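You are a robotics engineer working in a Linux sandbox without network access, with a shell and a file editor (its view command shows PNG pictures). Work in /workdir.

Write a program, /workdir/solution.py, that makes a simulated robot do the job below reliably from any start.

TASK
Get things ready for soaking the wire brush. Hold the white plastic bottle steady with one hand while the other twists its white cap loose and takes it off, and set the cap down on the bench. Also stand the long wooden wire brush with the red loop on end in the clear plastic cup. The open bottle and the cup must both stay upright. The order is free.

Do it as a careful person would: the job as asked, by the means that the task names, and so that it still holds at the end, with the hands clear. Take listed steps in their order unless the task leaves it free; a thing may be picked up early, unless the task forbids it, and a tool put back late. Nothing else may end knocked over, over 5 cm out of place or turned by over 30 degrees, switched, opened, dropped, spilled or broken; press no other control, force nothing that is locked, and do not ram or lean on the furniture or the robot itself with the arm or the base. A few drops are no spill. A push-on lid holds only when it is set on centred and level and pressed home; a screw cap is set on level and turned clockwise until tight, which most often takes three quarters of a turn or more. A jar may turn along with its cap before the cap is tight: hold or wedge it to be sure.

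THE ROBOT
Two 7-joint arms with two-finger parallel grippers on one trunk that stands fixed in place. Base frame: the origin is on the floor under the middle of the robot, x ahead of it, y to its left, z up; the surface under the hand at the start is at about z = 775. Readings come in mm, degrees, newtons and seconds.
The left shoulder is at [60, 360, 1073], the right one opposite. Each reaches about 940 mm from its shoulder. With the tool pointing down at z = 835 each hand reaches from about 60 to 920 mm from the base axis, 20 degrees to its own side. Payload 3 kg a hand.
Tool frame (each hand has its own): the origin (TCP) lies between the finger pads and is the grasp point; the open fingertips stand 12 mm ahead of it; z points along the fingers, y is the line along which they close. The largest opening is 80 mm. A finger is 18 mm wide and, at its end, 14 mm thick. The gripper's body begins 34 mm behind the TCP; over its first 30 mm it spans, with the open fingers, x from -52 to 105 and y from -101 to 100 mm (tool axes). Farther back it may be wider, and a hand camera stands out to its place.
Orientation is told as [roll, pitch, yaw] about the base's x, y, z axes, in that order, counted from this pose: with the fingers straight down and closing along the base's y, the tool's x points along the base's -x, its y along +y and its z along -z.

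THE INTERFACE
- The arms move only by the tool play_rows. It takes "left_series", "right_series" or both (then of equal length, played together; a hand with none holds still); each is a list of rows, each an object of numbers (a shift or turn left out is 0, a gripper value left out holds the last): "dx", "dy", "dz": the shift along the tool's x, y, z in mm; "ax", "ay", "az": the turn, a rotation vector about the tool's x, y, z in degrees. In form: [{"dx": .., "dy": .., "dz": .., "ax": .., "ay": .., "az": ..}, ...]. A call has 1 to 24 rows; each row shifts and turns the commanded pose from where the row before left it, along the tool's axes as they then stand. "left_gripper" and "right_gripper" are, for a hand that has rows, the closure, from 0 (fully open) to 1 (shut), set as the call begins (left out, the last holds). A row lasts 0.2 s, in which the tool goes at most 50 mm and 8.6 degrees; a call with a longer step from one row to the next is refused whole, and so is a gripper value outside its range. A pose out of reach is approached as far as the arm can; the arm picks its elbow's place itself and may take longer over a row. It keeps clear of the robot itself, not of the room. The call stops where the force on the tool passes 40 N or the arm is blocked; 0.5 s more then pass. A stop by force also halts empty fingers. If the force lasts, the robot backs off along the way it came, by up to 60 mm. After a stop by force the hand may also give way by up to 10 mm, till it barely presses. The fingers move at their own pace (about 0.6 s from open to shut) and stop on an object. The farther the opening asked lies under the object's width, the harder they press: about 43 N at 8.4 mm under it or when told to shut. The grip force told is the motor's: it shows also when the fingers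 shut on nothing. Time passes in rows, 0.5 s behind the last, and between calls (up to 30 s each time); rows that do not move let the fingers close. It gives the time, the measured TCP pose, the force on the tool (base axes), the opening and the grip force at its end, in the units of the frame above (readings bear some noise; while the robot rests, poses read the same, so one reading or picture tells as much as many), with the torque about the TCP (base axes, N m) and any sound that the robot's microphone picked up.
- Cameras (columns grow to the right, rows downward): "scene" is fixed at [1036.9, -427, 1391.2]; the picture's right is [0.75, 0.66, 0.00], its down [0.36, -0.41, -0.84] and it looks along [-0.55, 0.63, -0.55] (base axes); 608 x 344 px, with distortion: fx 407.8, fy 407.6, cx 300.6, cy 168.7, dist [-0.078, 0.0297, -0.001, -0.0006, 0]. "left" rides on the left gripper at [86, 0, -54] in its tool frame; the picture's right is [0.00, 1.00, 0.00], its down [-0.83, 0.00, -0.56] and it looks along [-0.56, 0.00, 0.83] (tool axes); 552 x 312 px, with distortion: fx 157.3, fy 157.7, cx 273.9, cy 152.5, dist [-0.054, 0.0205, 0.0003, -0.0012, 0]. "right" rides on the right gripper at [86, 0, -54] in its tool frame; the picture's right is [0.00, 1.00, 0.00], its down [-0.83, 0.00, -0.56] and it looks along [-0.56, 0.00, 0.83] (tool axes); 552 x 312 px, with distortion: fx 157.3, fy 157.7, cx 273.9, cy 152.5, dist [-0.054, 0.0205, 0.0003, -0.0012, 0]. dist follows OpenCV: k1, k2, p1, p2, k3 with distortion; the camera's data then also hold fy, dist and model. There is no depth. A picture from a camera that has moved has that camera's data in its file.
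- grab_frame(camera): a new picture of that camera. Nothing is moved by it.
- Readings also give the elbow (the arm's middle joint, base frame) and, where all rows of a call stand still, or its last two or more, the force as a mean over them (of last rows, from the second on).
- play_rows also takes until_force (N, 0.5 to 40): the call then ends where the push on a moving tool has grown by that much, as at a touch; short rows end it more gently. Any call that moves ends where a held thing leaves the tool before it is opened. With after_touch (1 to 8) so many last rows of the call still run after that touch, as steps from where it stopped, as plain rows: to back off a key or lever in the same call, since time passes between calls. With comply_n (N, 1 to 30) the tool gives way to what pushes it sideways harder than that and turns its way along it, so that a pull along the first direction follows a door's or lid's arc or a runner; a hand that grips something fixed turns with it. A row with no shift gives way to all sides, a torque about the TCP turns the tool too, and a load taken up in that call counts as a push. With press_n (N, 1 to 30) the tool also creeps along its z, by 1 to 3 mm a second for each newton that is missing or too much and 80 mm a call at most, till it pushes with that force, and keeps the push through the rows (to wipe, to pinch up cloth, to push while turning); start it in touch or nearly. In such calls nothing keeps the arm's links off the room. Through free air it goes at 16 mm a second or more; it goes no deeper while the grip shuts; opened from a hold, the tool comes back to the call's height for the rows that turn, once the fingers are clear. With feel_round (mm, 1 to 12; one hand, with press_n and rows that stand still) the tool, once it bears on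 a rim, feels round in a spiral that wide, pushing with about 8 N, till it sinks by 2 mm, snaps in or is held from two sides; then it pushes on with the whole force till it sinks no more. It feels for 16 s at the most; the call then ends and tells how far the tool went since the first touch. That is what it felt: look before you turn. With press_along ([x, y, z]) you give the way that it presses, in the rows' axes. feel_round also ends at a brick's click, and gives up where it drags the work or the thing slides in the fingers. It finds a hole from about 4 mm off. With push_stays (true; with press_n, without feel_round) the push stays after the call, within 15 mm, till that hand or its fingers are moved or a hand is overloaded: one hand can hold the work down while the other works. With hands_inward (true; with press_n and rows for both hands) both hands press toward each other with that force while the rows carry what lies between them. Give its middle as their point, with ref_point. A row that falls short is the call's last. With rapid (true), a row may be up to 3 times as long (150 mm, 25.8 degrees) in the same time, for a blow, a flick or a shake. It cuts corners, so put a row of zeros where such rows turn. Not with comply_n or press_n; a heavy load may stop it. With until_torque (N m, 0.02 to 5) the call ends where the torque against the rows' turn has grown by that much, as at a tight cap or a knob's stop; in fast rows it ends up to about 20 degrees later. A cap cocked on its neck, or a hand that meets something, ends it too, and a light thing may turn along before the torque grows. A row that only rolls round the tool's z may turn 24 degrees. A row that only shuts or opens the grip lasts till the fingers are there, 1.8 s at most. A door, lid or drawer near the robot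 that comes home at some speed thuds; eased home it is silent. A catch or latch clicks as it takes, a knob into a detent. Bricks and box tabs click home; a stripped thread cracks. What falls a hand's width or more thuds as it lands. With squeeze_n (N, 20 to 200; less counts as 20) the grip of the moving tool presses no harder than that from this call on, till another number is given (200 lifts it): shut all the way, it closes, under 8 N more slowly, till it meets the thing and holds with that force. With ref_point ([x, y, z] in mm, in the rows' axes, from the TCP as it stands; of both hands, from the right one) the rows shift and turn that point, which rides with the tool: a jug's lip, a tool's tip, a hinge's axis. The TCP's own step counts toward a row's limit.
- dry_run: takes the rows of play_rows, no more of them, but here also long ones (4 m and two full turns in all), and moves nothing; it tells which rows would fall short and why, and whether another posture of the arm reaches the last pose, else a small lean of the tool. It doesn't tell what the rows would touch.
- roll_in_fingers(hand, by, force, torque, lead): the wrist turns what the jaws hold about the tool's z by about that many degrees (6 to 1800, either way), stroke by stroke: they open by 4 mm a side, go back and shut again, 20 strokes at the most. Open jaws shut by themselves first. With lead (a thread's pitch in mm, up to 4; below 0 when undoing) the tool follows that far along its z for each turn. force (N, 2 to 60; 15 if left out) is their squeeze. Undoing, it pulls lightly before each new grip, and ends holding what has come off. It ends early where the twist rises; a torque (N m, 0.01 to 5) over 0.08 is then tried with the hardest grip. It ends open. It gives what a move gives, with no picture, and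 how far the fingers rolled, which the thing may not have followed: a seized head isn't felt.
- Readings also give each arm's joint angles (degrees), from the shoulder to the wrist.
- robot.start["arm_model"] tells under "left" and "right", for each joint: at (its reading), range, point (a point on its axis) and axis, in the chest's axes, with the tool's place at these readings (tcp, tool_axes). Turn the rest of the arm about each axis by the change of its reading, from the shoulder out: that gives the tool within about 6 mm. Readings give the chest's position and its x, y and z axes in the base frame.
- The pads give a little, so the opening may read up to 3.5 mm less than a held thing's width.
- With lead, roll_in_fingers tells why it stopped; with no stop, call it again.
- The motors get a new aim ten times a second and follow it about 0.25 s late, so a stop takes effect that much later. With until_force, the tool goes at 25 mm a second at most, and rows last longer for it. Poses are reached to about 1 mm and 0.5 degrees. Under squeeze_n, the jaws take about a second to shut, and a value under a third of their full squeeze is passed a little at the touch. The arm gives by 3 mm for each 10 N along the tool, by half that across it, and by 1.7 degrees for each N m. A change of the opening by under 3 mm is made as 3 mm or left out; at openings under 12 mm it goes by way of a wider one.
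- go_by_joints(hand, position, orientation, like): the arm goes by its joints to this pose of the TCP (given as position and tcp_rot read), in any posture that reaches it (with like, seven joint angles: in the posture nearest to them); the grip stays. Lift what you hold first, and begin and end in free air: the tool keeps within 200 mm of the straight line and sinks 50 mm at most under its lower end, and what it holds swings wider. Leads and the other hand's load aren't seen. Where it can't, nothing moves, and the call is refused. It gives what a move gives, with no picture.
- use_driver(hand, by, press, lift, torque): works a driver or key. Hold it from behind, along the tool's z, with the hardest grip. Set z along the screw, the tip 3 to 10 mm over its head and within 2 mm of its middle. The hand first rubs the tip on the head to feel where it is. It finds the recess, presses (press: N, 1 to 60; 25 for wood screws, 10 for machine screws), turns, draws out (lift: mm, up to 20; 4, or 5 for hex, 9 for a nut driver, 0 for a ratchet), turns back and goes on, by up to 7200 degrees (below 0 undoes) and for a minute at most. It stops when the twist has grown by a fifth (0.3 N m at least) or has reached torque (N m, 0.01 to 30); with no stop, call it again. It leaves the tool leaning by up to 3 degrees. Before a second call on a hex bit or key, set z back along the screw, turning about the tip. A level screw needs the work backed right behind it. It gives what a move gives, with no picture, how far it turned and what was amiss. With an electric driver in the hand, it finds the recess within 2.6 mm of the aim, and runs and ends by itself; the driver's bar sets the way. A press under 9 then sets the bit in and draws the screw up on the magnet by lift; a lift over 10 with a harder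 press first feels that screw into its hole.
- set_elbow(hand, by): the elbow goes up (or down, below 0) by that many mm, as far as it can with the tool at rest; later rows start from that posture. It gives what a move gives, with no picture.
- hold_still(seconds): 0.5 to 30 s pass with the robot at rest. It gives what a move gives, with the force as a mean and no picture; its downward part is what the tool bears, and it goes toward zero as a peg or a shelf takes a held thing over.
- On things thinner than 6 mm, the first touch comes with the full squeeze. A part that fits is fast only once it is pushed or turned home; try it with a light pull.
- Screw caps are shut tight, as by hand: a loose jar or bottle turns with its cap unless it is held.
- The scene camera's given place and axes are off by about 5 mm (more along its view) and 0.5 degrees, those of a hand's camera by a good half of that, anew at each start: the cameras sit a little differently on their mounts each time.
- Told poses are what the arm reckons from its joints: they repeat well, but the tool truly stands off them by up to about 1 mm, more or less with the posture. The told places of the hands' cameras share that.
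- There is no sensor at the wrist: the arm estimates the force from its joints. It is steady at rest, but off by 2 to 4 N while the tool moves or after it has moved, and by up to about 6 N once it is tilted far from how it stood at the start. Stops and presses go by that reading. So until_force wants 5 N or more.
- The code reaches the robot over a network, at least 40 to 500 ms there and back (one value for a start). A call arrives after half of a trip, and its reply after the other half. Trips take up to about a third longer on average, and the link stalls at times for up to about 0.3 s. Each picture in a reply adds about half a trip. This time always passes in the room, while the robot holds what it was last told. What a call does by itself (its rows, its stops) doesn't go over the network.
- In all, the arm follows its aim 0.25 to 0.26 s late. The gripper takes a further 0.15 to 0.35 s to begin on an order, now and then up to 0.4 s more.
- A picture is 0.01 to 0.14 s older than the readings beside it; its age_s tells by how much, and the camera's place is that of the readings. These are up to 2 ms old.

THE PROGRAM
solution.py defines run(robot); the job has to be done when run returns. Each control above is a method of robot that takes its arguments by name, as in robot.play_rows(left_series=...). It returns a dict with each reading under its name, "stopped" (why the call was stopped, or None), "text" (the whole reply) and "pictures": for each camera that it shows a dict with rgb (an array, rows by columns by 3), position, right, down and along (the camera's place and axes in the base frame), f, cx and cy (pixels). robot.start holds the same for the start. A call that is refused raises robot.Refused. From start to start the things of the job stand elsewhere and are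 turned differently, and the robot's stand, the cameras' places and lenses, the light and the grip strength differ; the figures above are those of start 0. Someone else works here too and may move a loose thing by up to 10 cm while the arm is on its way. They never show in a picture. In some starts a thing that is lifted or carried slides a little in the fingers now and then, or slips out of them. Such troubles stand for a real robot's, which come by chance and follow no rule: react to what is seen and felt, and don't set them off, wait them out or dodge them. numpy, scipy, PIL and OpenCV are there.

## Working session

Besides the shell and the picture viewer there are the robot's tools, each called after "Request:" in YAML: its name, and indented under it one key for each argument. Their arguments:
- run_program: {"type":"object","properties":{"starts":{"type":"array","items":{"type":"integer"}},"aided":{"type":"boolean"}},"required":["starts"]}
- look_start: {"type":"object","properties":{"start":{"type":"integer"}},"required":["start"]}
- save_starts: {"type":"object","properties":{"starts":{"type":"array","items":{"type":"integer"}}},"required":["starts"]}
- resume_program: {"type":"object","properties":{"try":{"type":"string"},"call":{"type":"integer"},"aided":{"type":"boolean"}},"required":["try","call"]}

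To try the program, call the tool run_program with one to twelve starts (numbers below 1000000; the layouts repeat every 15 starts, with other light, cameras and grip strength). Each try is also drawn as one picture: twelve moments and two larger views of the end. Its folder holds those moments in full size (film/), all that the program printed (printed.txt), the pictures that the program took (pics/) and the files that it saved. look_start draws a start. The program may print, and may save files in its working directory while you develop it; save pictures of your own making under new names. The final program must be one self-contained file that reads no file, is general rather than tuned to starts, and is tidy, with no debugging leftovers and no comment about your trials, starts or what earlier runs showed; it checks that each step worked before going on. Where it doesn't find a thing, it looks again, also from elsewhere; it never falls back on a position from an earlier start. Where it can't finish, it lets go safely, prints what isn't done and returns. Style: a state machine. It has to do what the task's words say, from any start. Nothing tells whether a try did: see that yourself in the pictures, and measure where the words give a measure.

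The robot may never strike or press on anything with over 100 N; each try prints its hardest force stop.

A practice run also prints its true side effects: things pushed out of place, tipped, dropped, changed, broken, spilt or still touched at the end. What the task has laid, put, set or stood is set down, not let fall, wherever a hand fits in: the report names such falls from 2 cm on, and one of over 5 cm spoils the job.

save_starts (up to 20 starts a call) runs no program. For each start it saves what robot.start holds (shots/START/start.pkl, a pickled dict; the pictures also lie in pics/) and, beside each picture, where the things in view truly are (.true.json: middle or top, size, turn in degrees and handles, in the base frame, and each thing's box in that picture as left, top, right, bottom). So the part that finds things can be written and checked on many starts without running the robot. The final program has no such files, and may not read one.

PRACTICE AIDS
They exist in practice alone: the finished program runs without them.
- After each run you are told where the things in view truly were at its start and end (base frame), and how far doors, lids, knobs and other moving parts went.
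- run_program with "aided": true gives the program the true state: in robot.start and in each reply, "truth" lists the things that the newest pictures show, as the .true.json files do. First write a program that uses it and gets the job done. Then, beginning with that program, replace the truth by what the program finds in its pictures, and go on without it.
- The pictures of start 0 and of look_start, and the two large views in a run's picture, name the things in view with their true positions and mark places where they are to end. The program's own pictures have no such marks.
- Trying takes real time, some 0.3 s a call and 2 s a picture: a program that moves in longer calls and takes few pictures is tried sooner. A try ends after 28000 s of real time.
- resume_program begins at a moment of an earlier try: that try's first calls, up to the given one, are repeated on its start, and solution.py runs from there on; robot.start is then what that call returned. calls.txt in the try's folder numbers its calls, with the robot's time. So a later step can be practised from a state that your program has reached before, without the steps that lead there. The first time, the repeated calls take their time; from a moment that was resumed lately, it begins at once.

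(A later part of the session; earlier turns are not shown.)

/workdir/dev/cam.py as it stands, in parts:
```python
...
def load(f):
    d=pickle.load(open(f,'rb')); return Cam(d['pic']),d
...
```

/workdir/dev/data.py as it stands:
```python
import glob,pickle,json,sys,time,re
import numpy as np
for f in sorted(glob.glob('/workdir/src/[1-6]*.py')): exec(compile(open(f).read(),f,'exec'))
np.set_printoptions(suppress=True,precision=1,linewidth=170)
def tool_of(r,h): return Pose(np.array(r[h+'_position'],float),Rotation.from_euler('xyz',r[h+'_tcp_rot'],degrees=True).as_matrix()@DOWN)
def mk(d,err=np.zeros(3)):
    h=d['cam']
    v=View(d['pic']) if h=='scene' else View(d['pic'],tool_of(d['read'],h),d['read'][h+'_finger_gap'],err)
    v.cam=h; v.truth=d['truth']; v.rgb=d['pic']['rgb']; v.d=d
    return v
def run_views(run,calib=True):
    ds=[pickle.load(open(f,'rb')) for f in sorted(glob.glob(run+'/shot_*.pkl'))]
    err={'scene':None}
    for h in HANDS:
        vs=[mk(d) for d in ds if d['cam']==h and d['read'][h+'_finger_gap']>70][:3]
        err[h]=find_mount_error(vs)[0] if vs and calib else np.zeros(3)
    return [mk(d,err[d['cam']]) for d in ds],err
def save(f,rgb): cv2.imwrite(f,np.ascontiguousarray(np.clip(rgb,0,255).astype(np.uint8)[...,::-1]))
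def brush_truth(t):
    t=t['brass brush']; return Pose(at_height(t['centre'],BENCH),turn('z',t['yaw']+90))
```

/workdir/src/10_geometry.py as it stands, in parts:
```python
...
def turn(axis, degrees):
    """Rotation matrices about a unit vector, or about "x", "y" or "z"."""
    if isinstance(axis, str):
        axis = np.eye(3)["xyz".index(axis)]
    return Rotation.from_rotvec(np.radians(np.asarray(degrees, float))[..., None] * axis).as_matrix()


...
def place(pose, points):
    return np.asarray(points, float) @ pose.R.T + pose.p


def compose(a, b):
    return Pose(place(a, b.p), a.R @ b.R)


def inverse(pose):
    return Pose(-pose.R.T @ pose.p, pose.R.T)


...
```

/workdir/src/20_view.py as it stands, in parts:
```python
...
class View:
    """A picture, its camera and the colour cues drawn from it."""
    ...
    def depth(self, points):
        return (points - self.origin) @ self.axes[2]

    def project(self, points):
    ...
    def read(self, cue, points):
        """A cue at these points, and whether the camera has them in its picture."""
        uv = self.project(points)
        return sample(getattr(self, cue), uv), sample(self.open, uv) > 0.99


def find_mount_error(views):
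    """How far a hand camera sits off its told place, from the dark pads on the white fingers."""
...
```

```bash
cd /workdir; cat > tmp/t.py <<'E'
exec(open('dev/data.py').read())
from scipy.interpolate import CubicSpline
vs,err=run_views('runs/003_start0'); A=[v for v in vs if v.cam=='left'][:5]
s=pickle.load(open('shots/14/start.pkl','rb')); e=find_mount_error([View(s['pictures']['left'],tool_of(s,'left'),80)])[0]
B=[mk(pickle.load(open(f,'rb')),e) for f in sorted(glob.glob('runs/005_start14/shot_*left.pkl'))[:3]]
V=A+B; poses=[brush_truth(v.truth) for v in V]
ctrl=np.array([(-32,7,15),(-45,1,17),(-60,0,17),(-75,0,17),(-87,1,17),(-92,-4,17),(-88,-10,16),(-75,-14,16),(-60,-13,16),(-48,-7,16),(-34,5,15)],float)
x0=np.r_[ctrl.ravel(),2.3, -27,11,14,7.5, 2,2,14,9.5,6,0, 0,0,0]
def beads(x):
    c=x[:33].reshape(-1,3); P=CubicSpline(np.arange(11),c)(np.linspace(0,10,110))
    return np.vstack([P,x[34:37]]),np.r_[np.full(110,x[33]),x[37]]
def label(x):
    c=x[38:41]; R=turn('z',x[43])
    return c+np.array([[1,1,0],[1,-1,0],[-1,-1,0],[-1,1,0]])*[x[41],x[42],0]@R.T
rois=[]
for v,p in zip(V,poses):
    m=np.zeros(v.light.shape,np.uint8); P,r=beads(x0)
    for u in v.project(place(p,np.vstack([P,label(x0)]))): cv2.circle(m,tuple(u.round().astype(int)),int(9*157/v.depth(p.p)),1,-1)
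    yy,xx=np.nonzero((m>0)&(v.open>0)); 
    n=cv2.undistortPointsIter(np.c_[xx,yy].astype(float)[:,None],np.array([[v.focal[0],0,v.centre[0]],[0,v.focal[1],v.centre[1]],[0,0,1]]),v.dist,None,None,(3,40,1e-6))[:,0]
    d=np.c_[n,np.ones(len(n))]@v.axes; d/=np.linalg.norm(d,axis=1,keepdims=True)
    rois.append((xx,yy,d))
def res(x,soft):
    out=[]; P,r=beads(x)
    for i,(v,p,(xx,yy,d)) in enumerate(zip(V,poses,rois)):
        if i>=len(A): p=compose(p,Pose(np.r_[x[44:46],0],turn('z',x[46])))
        Q=place(p,P)-v.origin; t=d@Q.T; dist=np.sqrt(np.maximum((Q**2).sum(1)-t*t,0))-r
        k=soft*v.depth(p.p)/157
        red=1/(1+np.exp(dist.min(1)/k))
        o=place(inverse(p),v.origin); dl=d@p.R; h=o+dl*((x[40]-o[2])/dl[:,2])[:,None]; h=(h-x[38:41])@turn('z',x[43])
        ye=1/(1+np.exp(np.maximum(abs(h[:,0])-x[41],abs(h[:,1])-x[42])/k))
        out+=[red-v.red[yy,xx],ye-v.yellow[yy,xx]]
    c=x[:33].reshape(-1,3); out.append(0.15*(c-ctrl).ravel())
    return np.concatenate(out)
x=x0
for soft in(1,.5): x=least_squares(res,x,args=(soft,),max_nfev=15).x
print(x[:33].reshape(-1,3),x[33:])
outs=[]
for v,p in zip(V,poses):
    k=4; im=cv2.resize(v.rgb,None,fx=k,fy=k,interpolation=cv2.INTER_CUBIC); cu=cv2.resize(np.dstack([v.red,v.yellow,0*v.red])*255,None,fx=k,fy=k).astype(np.uint8)
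    for u in v.project(place(p,np.vstack([beads(x)[0][::3],beads(x)[0][-1:],label(x)]))): 
        for I in(im,cu): cv2.circle(I,tuple(((u+.5)*k).astype(int)),2,(0,0,255),-1)
    c=(v.project(place(p,[-40,0,15]))*k).astype(int)
    outs.append(cv2.resize(np.vstack([cv2.getRectSubPix(I,(600,500),tuple(map(float,c))) for I in(im,cu)]),None,fx=.5,fy=.5))
save('tmp/a.png',np.hstack(outs[1:4]+outs[6:]))
E
time python3 tmp/t.py
```

```text
[[-30.7   8.8  15.8]
 [-45.9   2.8  15.8]
 [-62.    1.5  15.3]
 [-74.8   1.3  14.2]
 [-83.3   1.3  13.8]
 [-90.2  -2.6  11.8]
 [-91.  -11.2   7.5]
 [-80.  -16.6   4.5]
 [-64.1 -15.4   7.3]
 [-49.   -7.9  14. ]
 [-29.8   6.3  14.9]] [  2.4 -24.6  12.1  15.    6.6   4.    3.4  13.    9.    5.4   0.1   1.8   1.5   0.2]
real	0m22.931s
user	0m44.021s
sys	0m0.913s
```

View /workdir/tmp/a.png

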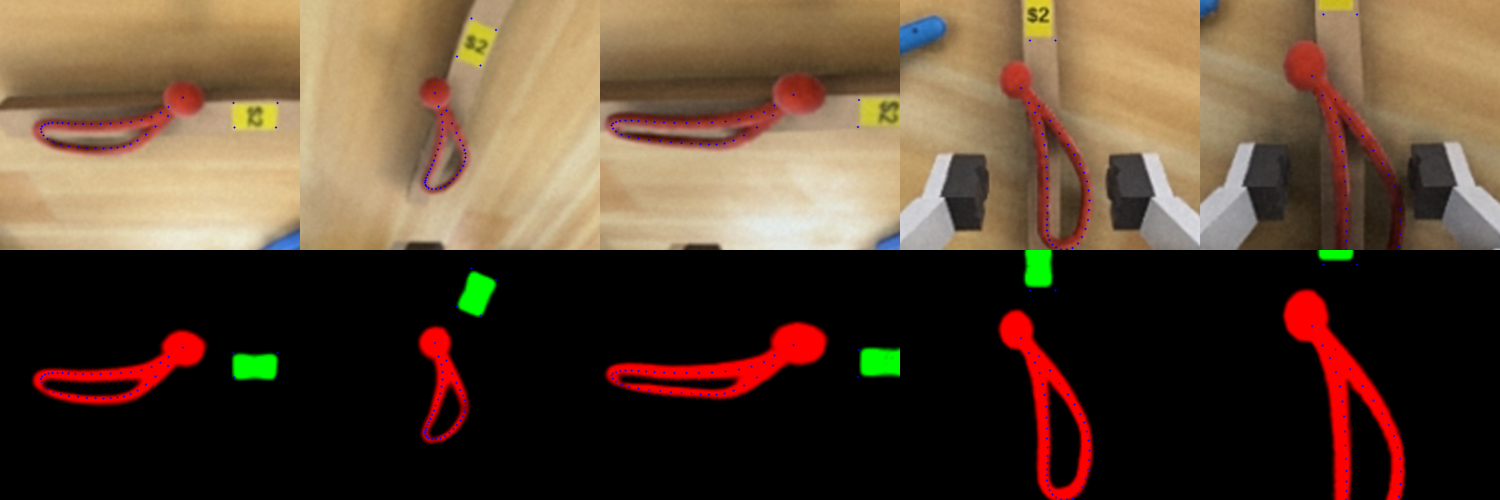

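```bash
cd /workdir && ls -la . src dev tmp | head -120 && cat src/10_geometry.py src/20_view.py
```

```text
.:
total 40
drwxr-xr-x  9 agent agent 4096 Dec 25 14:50 .
drwxr-xr-x 22 root  root  4096 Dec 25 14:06 ..
drwxr-xr-x  2 agent agent 4096 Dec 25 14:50 dev
drwxr-xr-x  2 agent agent 4096 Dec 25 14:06 pics
drwxr-xr-x 12 agent agent 4096 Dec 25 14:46 runs
drwxr-xr-x 22 agent agent 4096 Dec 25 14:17 shots
-rw-r--r--  1 agent agent 3675 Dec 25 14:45 solution.py
drwxr-xr-x  2 agent agent 4096 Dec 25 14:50 src
drwxr-xr-x  3 agent agent 4096 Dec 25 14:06 start0
drwxr-xr-x  2 agent agent 4096 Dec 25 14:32 tmp

dev:
total 32
drwxr-xr-x 2 agent agent 4096 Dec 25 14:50 .
drwxr-xr-x 9 agent agent 4096 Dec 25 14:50 ..
-rw-r--r-- 1 agent agent 2831 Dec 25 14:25 base.py
-rw-r--r-- 1 agent agent 1483 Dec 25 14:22 cam.py
-rw-r--r-- 1 agent agent 1138 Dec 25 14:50 data.py
-rw-r--r-- 1 agent agent 3209 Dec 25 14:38 kin.py
-rw-r--r-- 1 agent agent  609 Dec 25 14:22 mont.py
-rw-r--r-- 1 agent agent  838 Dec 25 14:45 p1.py

src:
total 20
drwxr-xr-x 2 agent agent 4096 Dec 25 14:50 .
drwxr-xr-x 9 agent agent 4096 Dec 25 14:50 ..
-rw-r--r-- 1 agent agent 2075 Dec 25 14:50 10_geometry.py
-rw-r--r-- 1 agent agent 5396 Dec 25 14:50 20_view.py

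tmp:
total 6648
drwxr-xr-x 2 agent agent    4096 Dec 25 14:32 .
drwxr-xr-x 9 agent agent    4096 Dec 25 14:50 ..
-rw-r--r-- 1 agent agent  486830 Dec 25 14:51 a.png
-rw-r--r-- 1 agent agent  785715 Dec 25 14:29 b.png
-rw-r--r-- 1 agent agent     703 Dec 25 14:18 list.py
-rw-r--r-- 1 agent agent 2181007 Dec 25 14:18 m0.png
-rw-r--r-- 1 agent agent 1134409 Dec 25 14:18 m12.png
-rw-r--r-- 1 agent agent 2194063 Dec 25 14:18 m6.png
-rw-r--r-- 1 agent agent    1101 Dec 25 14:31 prof.py
-rw-r--r-- 1 agent agent    2852 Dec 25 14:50 t.py
"""Open the white bottle with two hands and stand the wire brush in the clear cup.

Units are mm, degrees and newtons; places are in the robot's base frame.
"""
import itertools
from collections import namedtuple

import cv2
import numpy as np
from scipy import ndimage
from scipy.optimize import least_squares, minimize
from scipy.spatial.transform import Rotation

BENCH = 775.0
UP = np.array([0.0, 0.0, 1.0])
DOWN = np.diag([-1.0, 1.0, -1.0])  # tool axes with the fingers straight down
HANDS = ("left", "right")
OTHER = {"left": "right", "right": "left"}
SIDE = {"left": 1, "right": -1}


# ---------------------------------------------------------------- geometry

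Pose = namedtuple("Pose", "p R")


def turn(axis, degrees):
    """Rotation matrices about a unit vector, or about "x", "y" or "z"."""
    if isinstance(axis, str):
        axis = np.eye(3)["xyz".index(axis)]
    return Rotation.from_rotvec(np.radians(np.asarray(degrees, float))[..., None] * axis).as_matrix()


def angle_between(Ra, Rb):
    return np.degrees(Rotation.from_matrix(Ra.T @ Rb).magnitude())


def place(pose, points):
    return np.asarray(points, float) @ pose.R.T + pose.p


def compose(a, b):
    return Pose(place(a, b.p), a.R @ b.R)


def inverse(pose):
    return Pose(-pose.R.T @ pose.p, pose.R.T)


def shifted(pose, by):
    return Pose(pose.p + by, pose.R)


def raised(pose, by):
    return shifted(pose, by * UP)


def at_height(xy, z):
    return np.array([xy[0], xy[1], z], float)


def heading(degrees):
    return turn("z", degrees)[..., 0]


def distance(a, b):
    return float(np.linalg.norm(np.asarray(a)[:2] - np.asarray(b)[:2]))


def ring(radius, z, count=48):
    return radius * heading(np.linspace(0, 360, count, endpoint=False)) + z * UP


def box_points(low, high, step):
    """Points on the faces of a box."""
    axes = [np.linspace(a, b, max(2, int(np.ceil((b - a) / step)) + 1)) for a, b in zip(low, high)]
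    grid = np.stack(np.meshgrid(*axes, indexing="ij"), -1).reshape(-1, 3)
    return grid[(np.isclose(grid, low) | np.isclose(grid, high)).any(1)]


# ---------------------------------------------------------------- pictures

def blur(image, sigma):
    return cv2.GaussianBlur(image, (0, 0), sigma)


def ramp(value, low, high):
    return np.clip((value - low) / (high - low), 0, 1).astype(np.float32)


def sample(image, uv):
    """Bilinear values of an image at any array of pixel places."""
    flat = np.asarray(uv, np.float32).reshape(-1, 2)
    count = len(flat)
    flat = np.pad(flat, ((0, -count % 1024), (0, 0))).reshape(-1, 1024, 2)
    values = cv2.remap(image, flat, None, cv2.INTER_LINEAR, borderMode=cv2.BORDER_CONSTANT)
    return values.reshape(-1, *image.shape[2:])[:count].reshape(uv.shape[:-1] + image.shape[2:])


class View:
    """A picture, its camera and the colour cues drawn from it."""

    def __init__(self, picture, tool=None, gap=None, mount_error=np.zeros(3)):
        self.tool, self.gap = tool, gap
        self.origin = np.array(picture["position"], float)
        self.axes = Rotation.from_matrix([picture[k] for k in ("right", "down", "along")]).as_matrix()
        self.focal = np.array([picture["f"], picture.get("fy", picture["f"])])
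        self.centre = np.array([picture["cx"], picture["cy"]])
        self.dist = np.array(picture.get("dist", np.zeros(5)), float)
        self.log_rgb = np.log(blur(np.asarray(picture["rgb"], np.float32), 0.6) + 12)
        self.light = self.log_rgb.mean(2)
        self.open = np.ones(self.light.shape, np.float32)
        if tool is not None:
            self.origin = self.origin + tool.R @ mount_error
            self._mask_hand()
        self.open[:2] = self.open[-2:] = self.open[:, :2] = self.open[:, -2:] = 0
        self._read_colours()

    def _mask_hand(self):
        half = self.gap / 2
        parts = [((-20, -95, -60), (21, 95, -33))]
        for s in (1, -1):
            parts += [((-10, s * half, -7), (10, s * (half + 15), 13)),
                      ((-11, s * (half + 8), -34), (11, s * (half + 28), -5))]
        for a, b in parts:
            uv = self.project(place(self.tool, box_points(np.minimum(a, b), np.maximum(a, b), 12)))
            cv2.fillConvexPoly(self.open, cv2.convexHull(uv.round().astype(np.int32)), 0)

    def _read_colours(self):
        """Cues are judged against the wood in the same picture, which cancels the light."""
        r, g, b = self.log_rgb.transpose(2, 0, 1)
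        warmth, rosy = r - b, r - g
        wood = (warmth > 0.3) & (warmth < 1.1) & (rosy > 0.15 * warmth) & (rosy < 0.55 * warmth)
        wood &= (self.open > 0) & (self.light > np.percentile(self.light, 50))
        wood_warmth = np.percentile(warmth[wood], 65) if wood.sum() > 500 else 0.6
        wood_light = np.median(self.light[wood]) if wood.sum() > 500 else 5.1
        self.warmth = warmth / wood_warmth
        self.shade = self.light - wood_light
        pale = ramp(self.warmth, 0.85, 0.45) * ramp(self.warmth, -0.9, -0.4)
        self.white = ramp(self.warmth, 0.7, 0.35) * ramp(self.warmth, -0.9, -0.4) * ramp(self.shade, -0.5, -0.1)
        self.hazy = pale * ramp(self.shade, -0.9, -0.45)
        self.dark = ramp(self.shade, -0.55, -0.85) * ramp(self.warmth, 1.1, 0.7)
        self.red = ramp(rosy - 0.3 * np.maximum(g - b, 0), 0.2, 0.6)
        self.yellow = ramp(g - b - 1.5 * np.abs(rosy), 0.3, 0.7)
        self.wood = (ramp(self.warmth, 0.5, 0.65) * ramp(self.shade, -0.8, -0.6)
                     * (1 - self.red) * (1 - self.yellow))

    def depth(self, points):
        return (points - self.origin) @ self.axes[2]

    def project(self, points):
        q = (np.asarray(points, float) - self.origin) @ self.axes.T
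        x, y = (np.clip(q[..., i] / np.maximum(q[..., 2], 1.0), -4, 4) for i in (0, 1))
        k1, k2, p1, p2, k3 = self.dist
        r2 = x * x + y * y
        gain = 1 + r2 * (k1 + r2 * (k2 + r2 * k3))
        u = x * gain + 2 * p1 * x * y + p2 * (r2 + 2 * x * x)
        v = y * gain + p1 * (r2 + 2 * y * y) + 2 * p2 * x * y
        return np.stack([u, v], -1) * self.focal + self.centre

    def read(self, cue, points):
        """A cue at these points, and whether the camera has them in its picture."""
        uv = self.project(points)
        return sample(getattr(self, cue), uv), sample(self.open, uv) > 0.99


def find_mount_error(views):
    """How far a hand camera sits off its told place, from the dark pads on the white fingers."""
    along = np.linspace(0.1, 0.9, 9)[:, None]
    corner, tip, heel = np.array([[8.75, 8.7, -5.5], [8.75, 8.7, 12.0], [-8.75, 8.7, -5.5]])
    seam = np.vstack([corner + along * (tip - corner), corner + along * (heel - corner)])

    def contrast(errors):
        total = 0
        for view, s in itertools.product(views, (1, -1)):
            points = (seam + [0, view.gap / 2, 0]) * [1, s, 1] - errors[:, None]
            uv = view.project(place(view.tool, points))
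            bright = np.exp(view.light)
            outer, inner = (sample(bright, uv + [k * s * 1.5, 0]) for k in (1, -1))
            total = total + ((outer - inner) / (np.mean(outer + inner, 1, keepdims=True) + 20)).mean(1)
        return total / (2 * len(views))

    best = np.zeros(3)
    for span, count in ((7.0, 21), (1.0, 11), (0.25, 11)):
        steps = np.linspace(-span, span, count)
        errors = best + np.array(list(itertools.product(steps, repeat=3)))
        scores = contrast(errors)
        best = errors[scores.argmax()]
    return best, scores.max()
```

```bash
cd /workdir && cat dev/data.py dev/base.py dev/kin.py dev/mont.py; cat solution.py | tail -60
```

```text
import glob,pickle,json,sys,time,re
import numpy as np
for f in sorted(glob.glob('/workdir/src/[1-6]*.py')): exec(compile(open(f).read(),f,'exec'))
np.set_printoptions(suppress=True,precision=1,linewidth=170)
def tool_of(r,h): return Pose(np.array(r[h+'_position'],float),Rotation.from_euler('xyz',r[h+'_tcp_rot'],degrees=True).as_matrix()@DOWN)
def mk(d,err=np.zeros(3)):
    h=d['cam']
    v=View(d['pic']) if h=='scene' else View(d['pic'],tool_of(d['read'],h),d['read'][h+'_finger_gap'],err)
    v.cam=h; v.truth=d['truth']; v.rgb=d['pic']['rgb']; v.d=d
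    return v
def run_views(run,calib=True):
    ds=[pickle.load(open(f,'rb')) for f in sorted(glob.glob(run+'/shot_*.pkl'))]
    err={'scene':None}
    for h in HANDS:
        vs=[mk(d) for d in ds if d['cam']==h and d['read'][h+'_finger_gap']>70][:3]
        err[h]=find_mount_error(vs)[0] if vs and calib else np.zeros(3)
    return [mk(d,err[d['cam']]) for d in ds],err
def save(f,rgb): cv2.imwrite(f,np.ascontiguousarray(np.clip(rgb,0,255).astype(np.uint8)[...,::-1]))
def brush_truth(t):
    t=t['brass brush']; return Pose(at_height(t['centre'],BENCH),turn('z',t['yaw']+90))
import numpy as np, cv2, pickle
from scipy.spatial.transform import Rotation as Rot
R0=np.diag([-1.,1,-1])
def rpy2R(r): return Rot.from_euler('xyz',r,degrees=True).as_matrix()@R0
def R2rpy(R): return Rot.from_matrix(R@R0.T).as_euler('xyz',degrees=True)
def rz(a): return Rot.from_euler('z',a,degrees=True).as_matrix()
def ry(a): return Rot.from_euler('y',a,degrees=True).as_matrix()
def rx(a): return Rot.from_euler('x',a,degrees=True).as_matrix()
class B:
    def __init__(s,robot):
        s.r=robot; s.last=robot.start; s.truth={}
        s.note(robot.start); s.n=0
    def note(s,r):
        if 'left_position' in r: s.last=r
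        for t in r.get('truth',[]) or []: s.truth[t['name']]=t
        return r
    def pose(s,h): return np.array(s.last[h+'_position'],float),rpy2R(s.last[h+'_tcp_rot'])
    def move(s,h,p,R=None,step=40,ang=8,grip=None,**kw):
        p0,Ra=s.pose(h)
        if R is None: R=Ra
        p=np.array(p,float)
        rv=Rot.from_matrix(Ra.T@R).as_rotvec()
        n=int(max(1,np.ceil(np.linalg.norm(p-p0)/step),np.ceil(np.degrees(np.linalg.norm(rv))/ang)))
        rows=[]
        for i in range(n):
            Ri=Ra@Rot.from_rotvec(rv*i/n).as_matrix()
            d=Ri.T@(p-p0)/n; a=np.degrees(rv)/n
            rows.append(dict(dx=d[0],dy=d[1],dz=d[2],ax=a[0],ay=a[1],az=a[2]))
        rows=[{k:float(v) for k,v in r.items()} for r in rows]
        for i in range(0,n,24):
            k=dict(kw); k[h+'_series']=rows[i:i+24]
            if grip is not None: k[h+'_gripper']=grip
            r=s.note(s.r.play_rows(**k))
            if r['stopped']: print('STOP',r['stopped']); break
        q,Rq=s.pose(h)
        print(h,'to',np.round(p,1),'err',np.round(q-p,1),np.round(np.degrees(Rot.from_matrix(R.T@Rq).magnitude()),2),s.last[h+'_joint angles'],'pics',list(r.get('pictures',{})))
        return r
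    def shot(s,c,name=None):
        r=s.note(s.r.grab_frame(camera=c))
        pic=r['pictures'][c]
        s.n+=1
        pickle.dump(dict(pic=pic,truth=dict(s.truth),cam=c,read={k:v for k,v in s.last.items() if k not in('pictures','truth')}),open(f'shot_{s.n:02d}_{name or c}.pkl','wb'))
        return pic
    def joints(s,h,p,R,like=None):
        kw=dict(hand=h,position=[float(x) for x in p],orientation=[float(x) for x in R2rpy(R)])
        if like is not None: kw['like']=[float(x) for x in like]
        try: r=s.note(s.r.go_by_joints(**kw))
        except s.r.Refused as e:
            print('refused',e); return None
        q,Rq=s.pose(h)
        print(h,'joints to',np.round(p,1),'err',np.round(q-p,1),np.round(np.degrees(Rot.from_matrix(R.T@Rq).magnitude()),2),s.last[h+'_joint angles'],r['stopped'],r['clock'])
        return r
def frame(z,x):
    z=np.array(z,float); z/=np.linalg.norm(z); x=np.array(x,float); x-=z*(x@z); x/=np.linalg.norm(x)
    return np.c_[x,np.cross(z,x),z]
def turn_about(axis, deg):
    axis=np.asarray(axis,float)
    return Rot.from_rotvec(np.radians(np.asarray(deg,float))[..., None] * axis).as_matrix()

class Arm:
    def __init__(self, start, hand):
        m = start['arm_model'][hand]
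        chest, axes = np.array(start['chest position']), np.array(start['chest axes']).T
        self.at = np.array(m['at']); self.lo, self.hi = np.array(m['range']).T
        self.points = np.array(m['point']) @ axes.T + chest
        self.axes = np.array(m['axis']) @ axes.T
        self.axes /= np.linalg.norm(self.axes,axis=1,keepdims=True)
        self.tcp = axes @ m['tcp'] + chest
        self.rot = Rot.from_matrix(axes @ np.array(m['tool_axes']).T).as_matrix()
    def forward(self, q):
        q = np.atleast_2d(q); n = len(q)
        R = np.tile(np.eye(3), (n, 1, 1)); t = np.zeros((n, 3))
        pts, axs = np.empty((n, 7, 3)), np.empty((n, 7, 3))
        for j in range(7):
            pts[:, j] = R @ self.points[j] + t; axs[:, j] = R @ self.axes[j]
            R = R @ turn_about(self.axes[j], q[:, j] - self.at[j])
            t = pts[:, j] - R @ self.points[j]
        return R @ self.tcp + t, R @ self.rot, pts, axs
    def solve(self, p, R, q, steps=60, ease=1.0):
        q = np.array(np.atleast_2d(q), float)
        for i in range(steps+1):
            pq, Rq, pts, axs = self.forward(q)
            e = np.hstack([(p - pq) / 300, Rot.from_matrix(R @ Rq.transpose(0, 2, 1)).as_rotvec()])
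            if i==steps: break
            J = np.concatenate([np.cross(axs, pq[:, None] - pts) / 300, axs], 2).transpose(0, 2, 1)
            Ji = J.transpose(0, 2, 1) @ np.linalg.inv(J @ J.transpose(0, 2, 1) + 2e-3 * np.eye(6))
            push = ease*(np.clip(self.lo + 35 - q, 0, None) - np.clip(q - self.hi + 35, 0, None)) * 0.005 * (i < steps - 8)
            dq = (Ji @ (e - (J @ push[..., None])[..., 0])[..., None])[..., 0] + push
            dq *= np.minimum(1, 0.35 / (np.abs(dq).max(1, keepdims=True) + 1e-9))
            q = np.clip(q + np.degrees(dq), self.lo, self.hi)
        ok = (np.linalg.norm(e[:, :3], axis=1) < 1.5 / 300) & (np.linalg.norm(e[:, 3:], axis=1) < 0.01)
        return q, ok
    def margin(self,q): return np.minimum(q-self.lo,self.hi-q).min(-1)
def hold_rot(az,tilt,up=False):
    # az: heading of fingers
    R=rz(az)@ry(-(90-tilt))@R0
    return R@rz(180) if up else R
def best_q(A,p,R,n=150):
    rng=np.random.default_rng(0)
    q0=np.c_[rng.uniform(-30,90,n),rng.uniform(-20,60,n),rng.uniform(-60,60,n),rng.uniform(60,150,n),rng.uniform(-120,120,n),rng.uniform(0,120,n),rng.uniform(-160,70,n)]
    q,ok=A.solve(p,R,q0); q=q[ok]
    if not len(q): return None
    m=np.minimum(A.margin(q),30)+A.forward(q)[2][:,3,2]/20
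    return q[np.argmax(m)]
def show(b,tag,w='bottle'):
    r=b.last
    print(tag,'t',r['clock'],{k:r[k] for k in r if any(w in k for w in('contact_force','moment','gap','position','grasp'))and 'chest' not in k},r['stopped'])
    extra=[l for l in r['text'].split('\n') if not l.startswith(('left','right','chest','clock'))]
    if extra: print('   ',extra)
    for n,t in b.truth.items():
        if any(x in n for x in w.split()): print('   ',t['name'],t['centre'],t['yaw'],t['tilt'],t['foot_top_z'])
import sys,cv2,numpy as np
# usage: mont.py out cols scale files...
out,cols,sc=sys.argv[1],int(sys.argv[2]),float(sys.argv[3])
ims=[]
for f in sys.argv[4:]:
    im=cv2.resize(cv2.imread(f),None,fx=sc,fy=sc,interpolation=cv2.INTER_CUBIC)
    cv2.putText(im,'/'.join(f.split('/')[-3::2]),(4,14),0,0.45,(0,255,255),1); ims.append(im)
H=max(i.shape[0] for i in ims);W=max(i.shape[1] for i in ims)
ims=[cv2.copyMakeBorder(i,0,H-i.shape[0],0,W-i.shape[1],0) for i in ims]
while len(ims)%cols: ims.append(np.zeros_like(ims[0]))
cv2.imwrite(out,np.vstack([np.hstack(ims[i:i+cols]) for i in range(0,len(ims),cols)]))
        s.r=robot; s.last=robot.start; s.truth={}
        s.note(robot.start); s.n=0
    def note(s,r):
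        if 'left_position' in r: s.last=r
        for t in r.get('truth',[]) or []: s.truth[t['name']]=t
        return r
    def pose(s,h): return np.array(s.last[h+'_position'],float),rpy2R(s.last[h+'_tcp_rot'])
    def move(s,h,p,R=None,step=40,ang=8,grip=None,**kw):
        p0,Ra=s.pose(h)
        if R is None: R=Ra
        p=np.array(p,float)
        rv=Rot.from_matrix(Ra.T@R).as_rotvec()
        n=int(max(1,np.ceil(np.linalg.norm(p-p0)/step),np.ceil(np.degrees(np.linalg.norm(rv))/ang)))
        rows=[]
        for i in range(n):
            Ri=Ra@Rot.from_rotvec(rv*i/n).as_matrix()
            d=Ri.T@(p-p0)/n; a=np.degrees(rv)/n
            rows.append(dict(dx=d[0],dy=d[1],dz=d[2],ax=a[0],ay=a[1],az=a[2]))
        rows=[{k:float(v) for k,v in r.items()} for r in rows]
        for i in range(0,n,24):
            k=dict(kw); k[h+'_series']=rows[i:i+24]
            if grip is not None: k[h+'_gripper']=grip
            r=s.note(s.r.play_rows(**k))
            if r['stopped']: print('STOP',r['stopped']); break
        q,Rq=s.pose(h)
        if 0: print(h,'to',np.round(p,1),'err',np.round(q-p,1),np.round(np.degrees(Rot.from_matrix(R.T@Rq).magnitude()),2),s.last[h+'_joint angles'],'pics',list(r.get('pictures',{})))
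        return r
    def shot(s,c,name=None):
        r=s.note(s.r.grab_frame(camera=c))
        pic=r['pictures'][c]
        s.n+=1
        pickle.dump(dict(pic=pic,truth=dict(s.truth),cam=c,read={k:v for k,v in s.last.items() if k not in('pictures','truth')}),open(f'shot_{s.n:02d}_{name or c}.pkl','wb'))
        return pic
    def joints(s,h,p,R,like=None):
        kw=dict(hand=h,position=[float(x) for x in p],orientation=[float(x) for x in R2rpy(R)])
        if like is not None: kw['like']=[float(x) for x in like]
        try: r=s.note(s.r.go_by_joints(**kw))
        except s.r.Refused as e:
            print('refused',e); return None
        q,Rq=s.pose(h)
        print(h,'joints to',np.round(p,1),'err',np.round(q-p,1),np.round(np.degrees(Rot.from_matrix(R.T@Rq).magnitude()),2),s.last[h+'_joint angles'],r['stopped'],r['clock'])
        return r
def frame(z,x):
    z=np.array(z,float); z/=np.linalg.norm(z); x=np.array(x,float); x-=z*(x@z); x/=np.linalg.norm(x)
    return np.c_[x,np.cross(z,x),z]
def run(robot):
    b=B(robot)
    def both(pl,pr):
        b.move('left',pl,R0); b.move('right',pr,R0)
    b.move('right',[450,-380,1150],R0)
    for x,y,z in ((380,80,1100),(540,80,1100),(700,80,1080)):
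        b.move('left',[x,y,z],R0); b.note(robot.hold_still(seconds=.5)); b.shot('left')
        if x==380:
            b.note(robot.play_rows(left_series=[{}],left_gripper=1.)); b.shot('left'); b.note(robot.play_rows(left_series=[{}],left_gripper=0.))
    b.move('left',[450,380,1150],R0)
    b.shot('scene')
    for x,y,z in ((380,-80,1100),(540,-80,1100),(700,-80,1080)):
        b.move('right',[x,y,z],R0); b.note(robot.hold_still(seconds=.5)); b.shot('right')
        if x==380:
            b.note(robot.play_rows(right_series=[{}],right_gripper=1.)); b.shot('right'); b.note(robot.play_rows(right_series=[{}],right_gripper=0.))
```

View /workdir/start0/pics/000_scene.png

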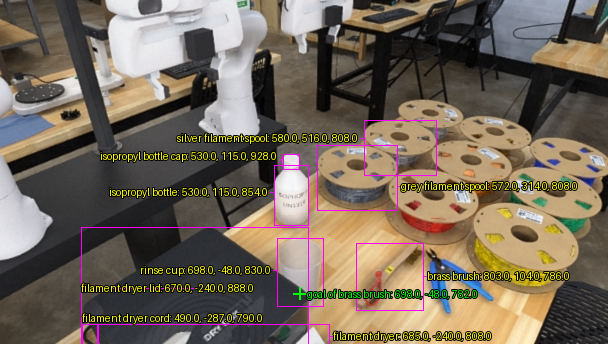

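```bash
cd /workdir && cat > tmp/t.py <<'E'
exec(open('dev/data.py').read())
vs,err=run_views('runs/006_start0')
print(err,[v.cam for v in vs])
ims=[v.rgb for v in vs if v.cam!='scene' and v.gap>70]
save('tmp/a.png',np.vstack([np.hstack(ims[:3]),np.hstack(ims[3:6])]))
for k,t in vs[-1].truth.items(): print(k,{a:b for a,b in t.items() if a!='name'})
E
python tmp/t.py
```

```text
{'scene': None, 'left': array([ 1.4,  2.3, -0.2]), 'right': array([ 3.7, -1.1, -2.1])} ['left', 'left', 'left', 'left', 'scene', 'right', 'right', 'right', 'right']
isopropyl bottle {'centre': [530.0, 115.0, 854.0], 'size': [76.0, 76.0, 158.0], 'yaw': 54.0, 'tilt': 0, 'foot_top_z': [775.0, 933.0]}
brass brush {'centre': [803.0, 104.0, 786.0], 'size': [41.0, 208.0, 22.0], 'yaw': 0.0, 'tilt': 0, 'foot_top_z': [775.0, 796.0]}
rinse cup {'centre': [698.0, -48.0, 830.0], 'size': [80.0, 78.0, 110.0], 'yaw': -15.0, 'tilt': 0, 'foot_top_z': [775.0, 885.0]}
isopropyl bottle cap {'centre': [530.0, 115.0, 928.0], 'size': [34.0, 34.0, 16.0], 'yaw': 54.0, 'tilt': 0, 'foot_top_z': [920.0, 936.0]}
filament dryer plug {'centre': [490.0, -140.0, 830.0], 'size': [28.0, 32.0, 26.0], 'yaw': -6.0, 'tilt': 0, 'foot_top_z': [817.0, 843.0]}
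filament dryer lid {'centre': [670.0, -240.0, 888.0], 'handles': [[819.0, -240.0, 887.0]], 'moves': 'turns', 'axis': [0.0, -1.0, 0.0], 'pivot': [534.0, -240.0, 827.0], 'now': -0.0, 'shut_open': [0.0, 100.0]}
grey filament spool {'centre': [572.0, 314.0, 808.0], 'size': [200.0, 200.0, 66.0], 'yaw': -10.0, 'tilt': 0, 'foot_top_z': [775.0, 841.0]}
silver filament spool {'centre': [580.0, 516.0, 808.0], 'size': [200.0, 200.0, 66.0], 'yaw': -57.0, 'tilt': 0, 'foot_top_z': [775.0, 841.0]}
filament dryer {'centre': [685.0, -240.0, 808.0], 'size': [250.0, 311.0, 66.0], 'yaw': 90.0, 'tilt': 0, 'foot_top_z': [775.0, 841.0]}
filament dryer cord {'centre': [490.0, -287.0, 790.0], 'corners': [[488.0, -164.0, 832.0], [473.0, -362.0, 778.0], [520.0, -360.0, 782.0], [488.0, -164.0, 832.0]], 'top_z': 832.0}
empty spool {'centre': [600.0, -534.0, 836.0], 'size': [200.0, 200.0, 66.0], 'yaw': 10.0, 'tilt': 0, 'foot_top_z': [803.0, 869.0]}
winder take up turntable {'centre': [600.0, -534.0, 800.0], 'moves': 'turns', 'axis': [0.0, 0.0, 1.0], 'pivot': [600.0, -534.0, 795.0], 'now': -0.0, 'shut_open': [0.0, 360.0]}
red filament spool {'centre': [773.0, 326.0, 808.0], 'size': [200.0, 200.0, 66.0], 'yaw': -12.0, 'tilt': 0, 'foot_top_z': [775.0, 841.0]}
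flush cutters handle {'centre': [905.0, 133.0, 780.0], 'moves': 'turns', 'axis': [0.0, 0.0, 1.0], 'pivot': [875.0, 187.0, 775.0], 'now': -0.0, 'shut_open': [0.0, 19.0]}
filament dryer start button {'centre': [818.0, -142.0, 819.0], 'handles': [[821.0, -142.0, 822.0]], 'moves': 'slides', 'axis': [-0.71, 0.0, -0.71], 'now': -0.0, 'shut_open': [0.0, 4.0]}
spent desiccant canister {'centre': [940.0, -100.0, 801.0], 'size': [45.0, 45.0, 52.0], 'yaw': 70.0, 'tilt': 0, 'foot_top_z': [775.0, 827.0]}
flush cutters {'centre': [918.0, 186.0, 780.0], 'size': [61.0, 122.0, 10.0], 'yaw': 57.0, 'tilt': 0, 'foot_top_z': [775.0, 785.0]}
untrimmed phone stand {'centre': [920.0, -320.0, 815.0], 'size': [55.0, 75.0, 81.0], 'yaw': 90.0, 'tilt': 0, 'foot_top_z': [775.0, 856.0]}
```

View /workdir/tmp/a.png

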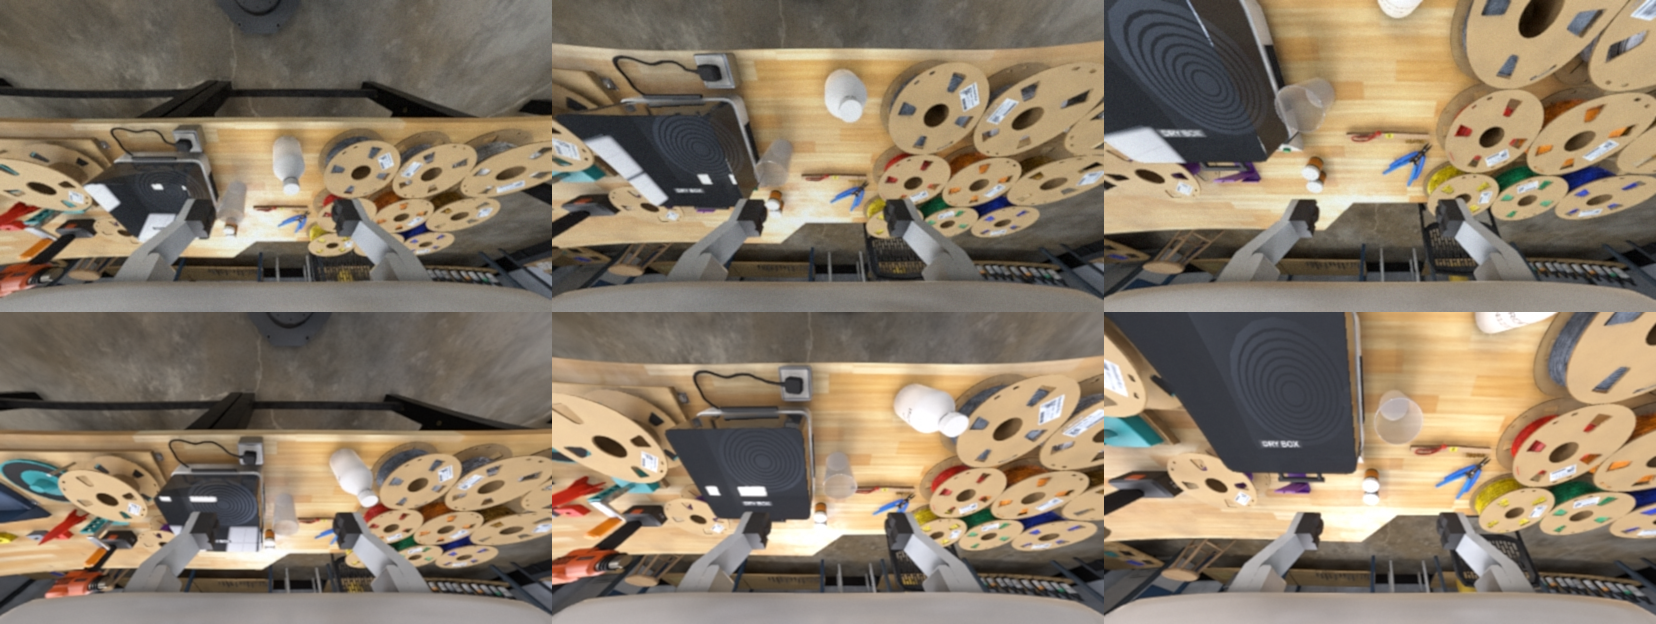

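```bash
cd /workdir && cat > tmp/t.py <<'E'
exec(open('dev/data.py').read())
out=[]
for s in (0,1,2,4,5,6):
    vs,err=run_views(f'runs/006_start{s}')
    vs=[v for v in vs if v.cam!='scene' and v.gap>70]
    xs=np.arange(250,1100,4.);ys=np.arange(-450,450,4.)
    X,Y=np.meshgrid(xs,ys,indexing='ij')
    H=np.full(X.shape,775.); alive=np.ones(X.shape,bool)
    t=time.time()
    for z in np.arange(777,935,8):
        P=np.stack([X,Y,np.full_like(X,z)],-1)
        r=[v.read('wood',P) for v in vs]
        w=np.max([a*b for a,b in r],0); n=np.sum([b for a,b in r],0)
        occ=(w<0.5)&(n>=1)
        alive&=occ
        H[alive]=z+4
    print(time.time()-t)
    im=cv2.applyColorMap(((H-775)/160*255).clip(0,255).astype(np.uint8),cv2.COLORMAP_TURBO)[::-1,::-1,::-1]
    out.append(cv2.resize(np.ascontiguousarray(im),None,fx=2,fy=2,interpolation=0))
    if s==0: w0=np.vstack([np.hstack([v.wood for v in vs[:3]]),np.hstack([v.wood for v in vs[3:]])])
save('tmp/a.png',np.vstack([np.hstack(out[:3]),np.hstack(out[3:])]))
save('tmp/b.png',np.dstack([w0*255]*3))
E
python tmp/t.py
```

```text
0.2161722183227539
0.21800851821899414
0.2160015106201172
0.20507574081420898
0.20818114280700684
0.20505928993225098
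```

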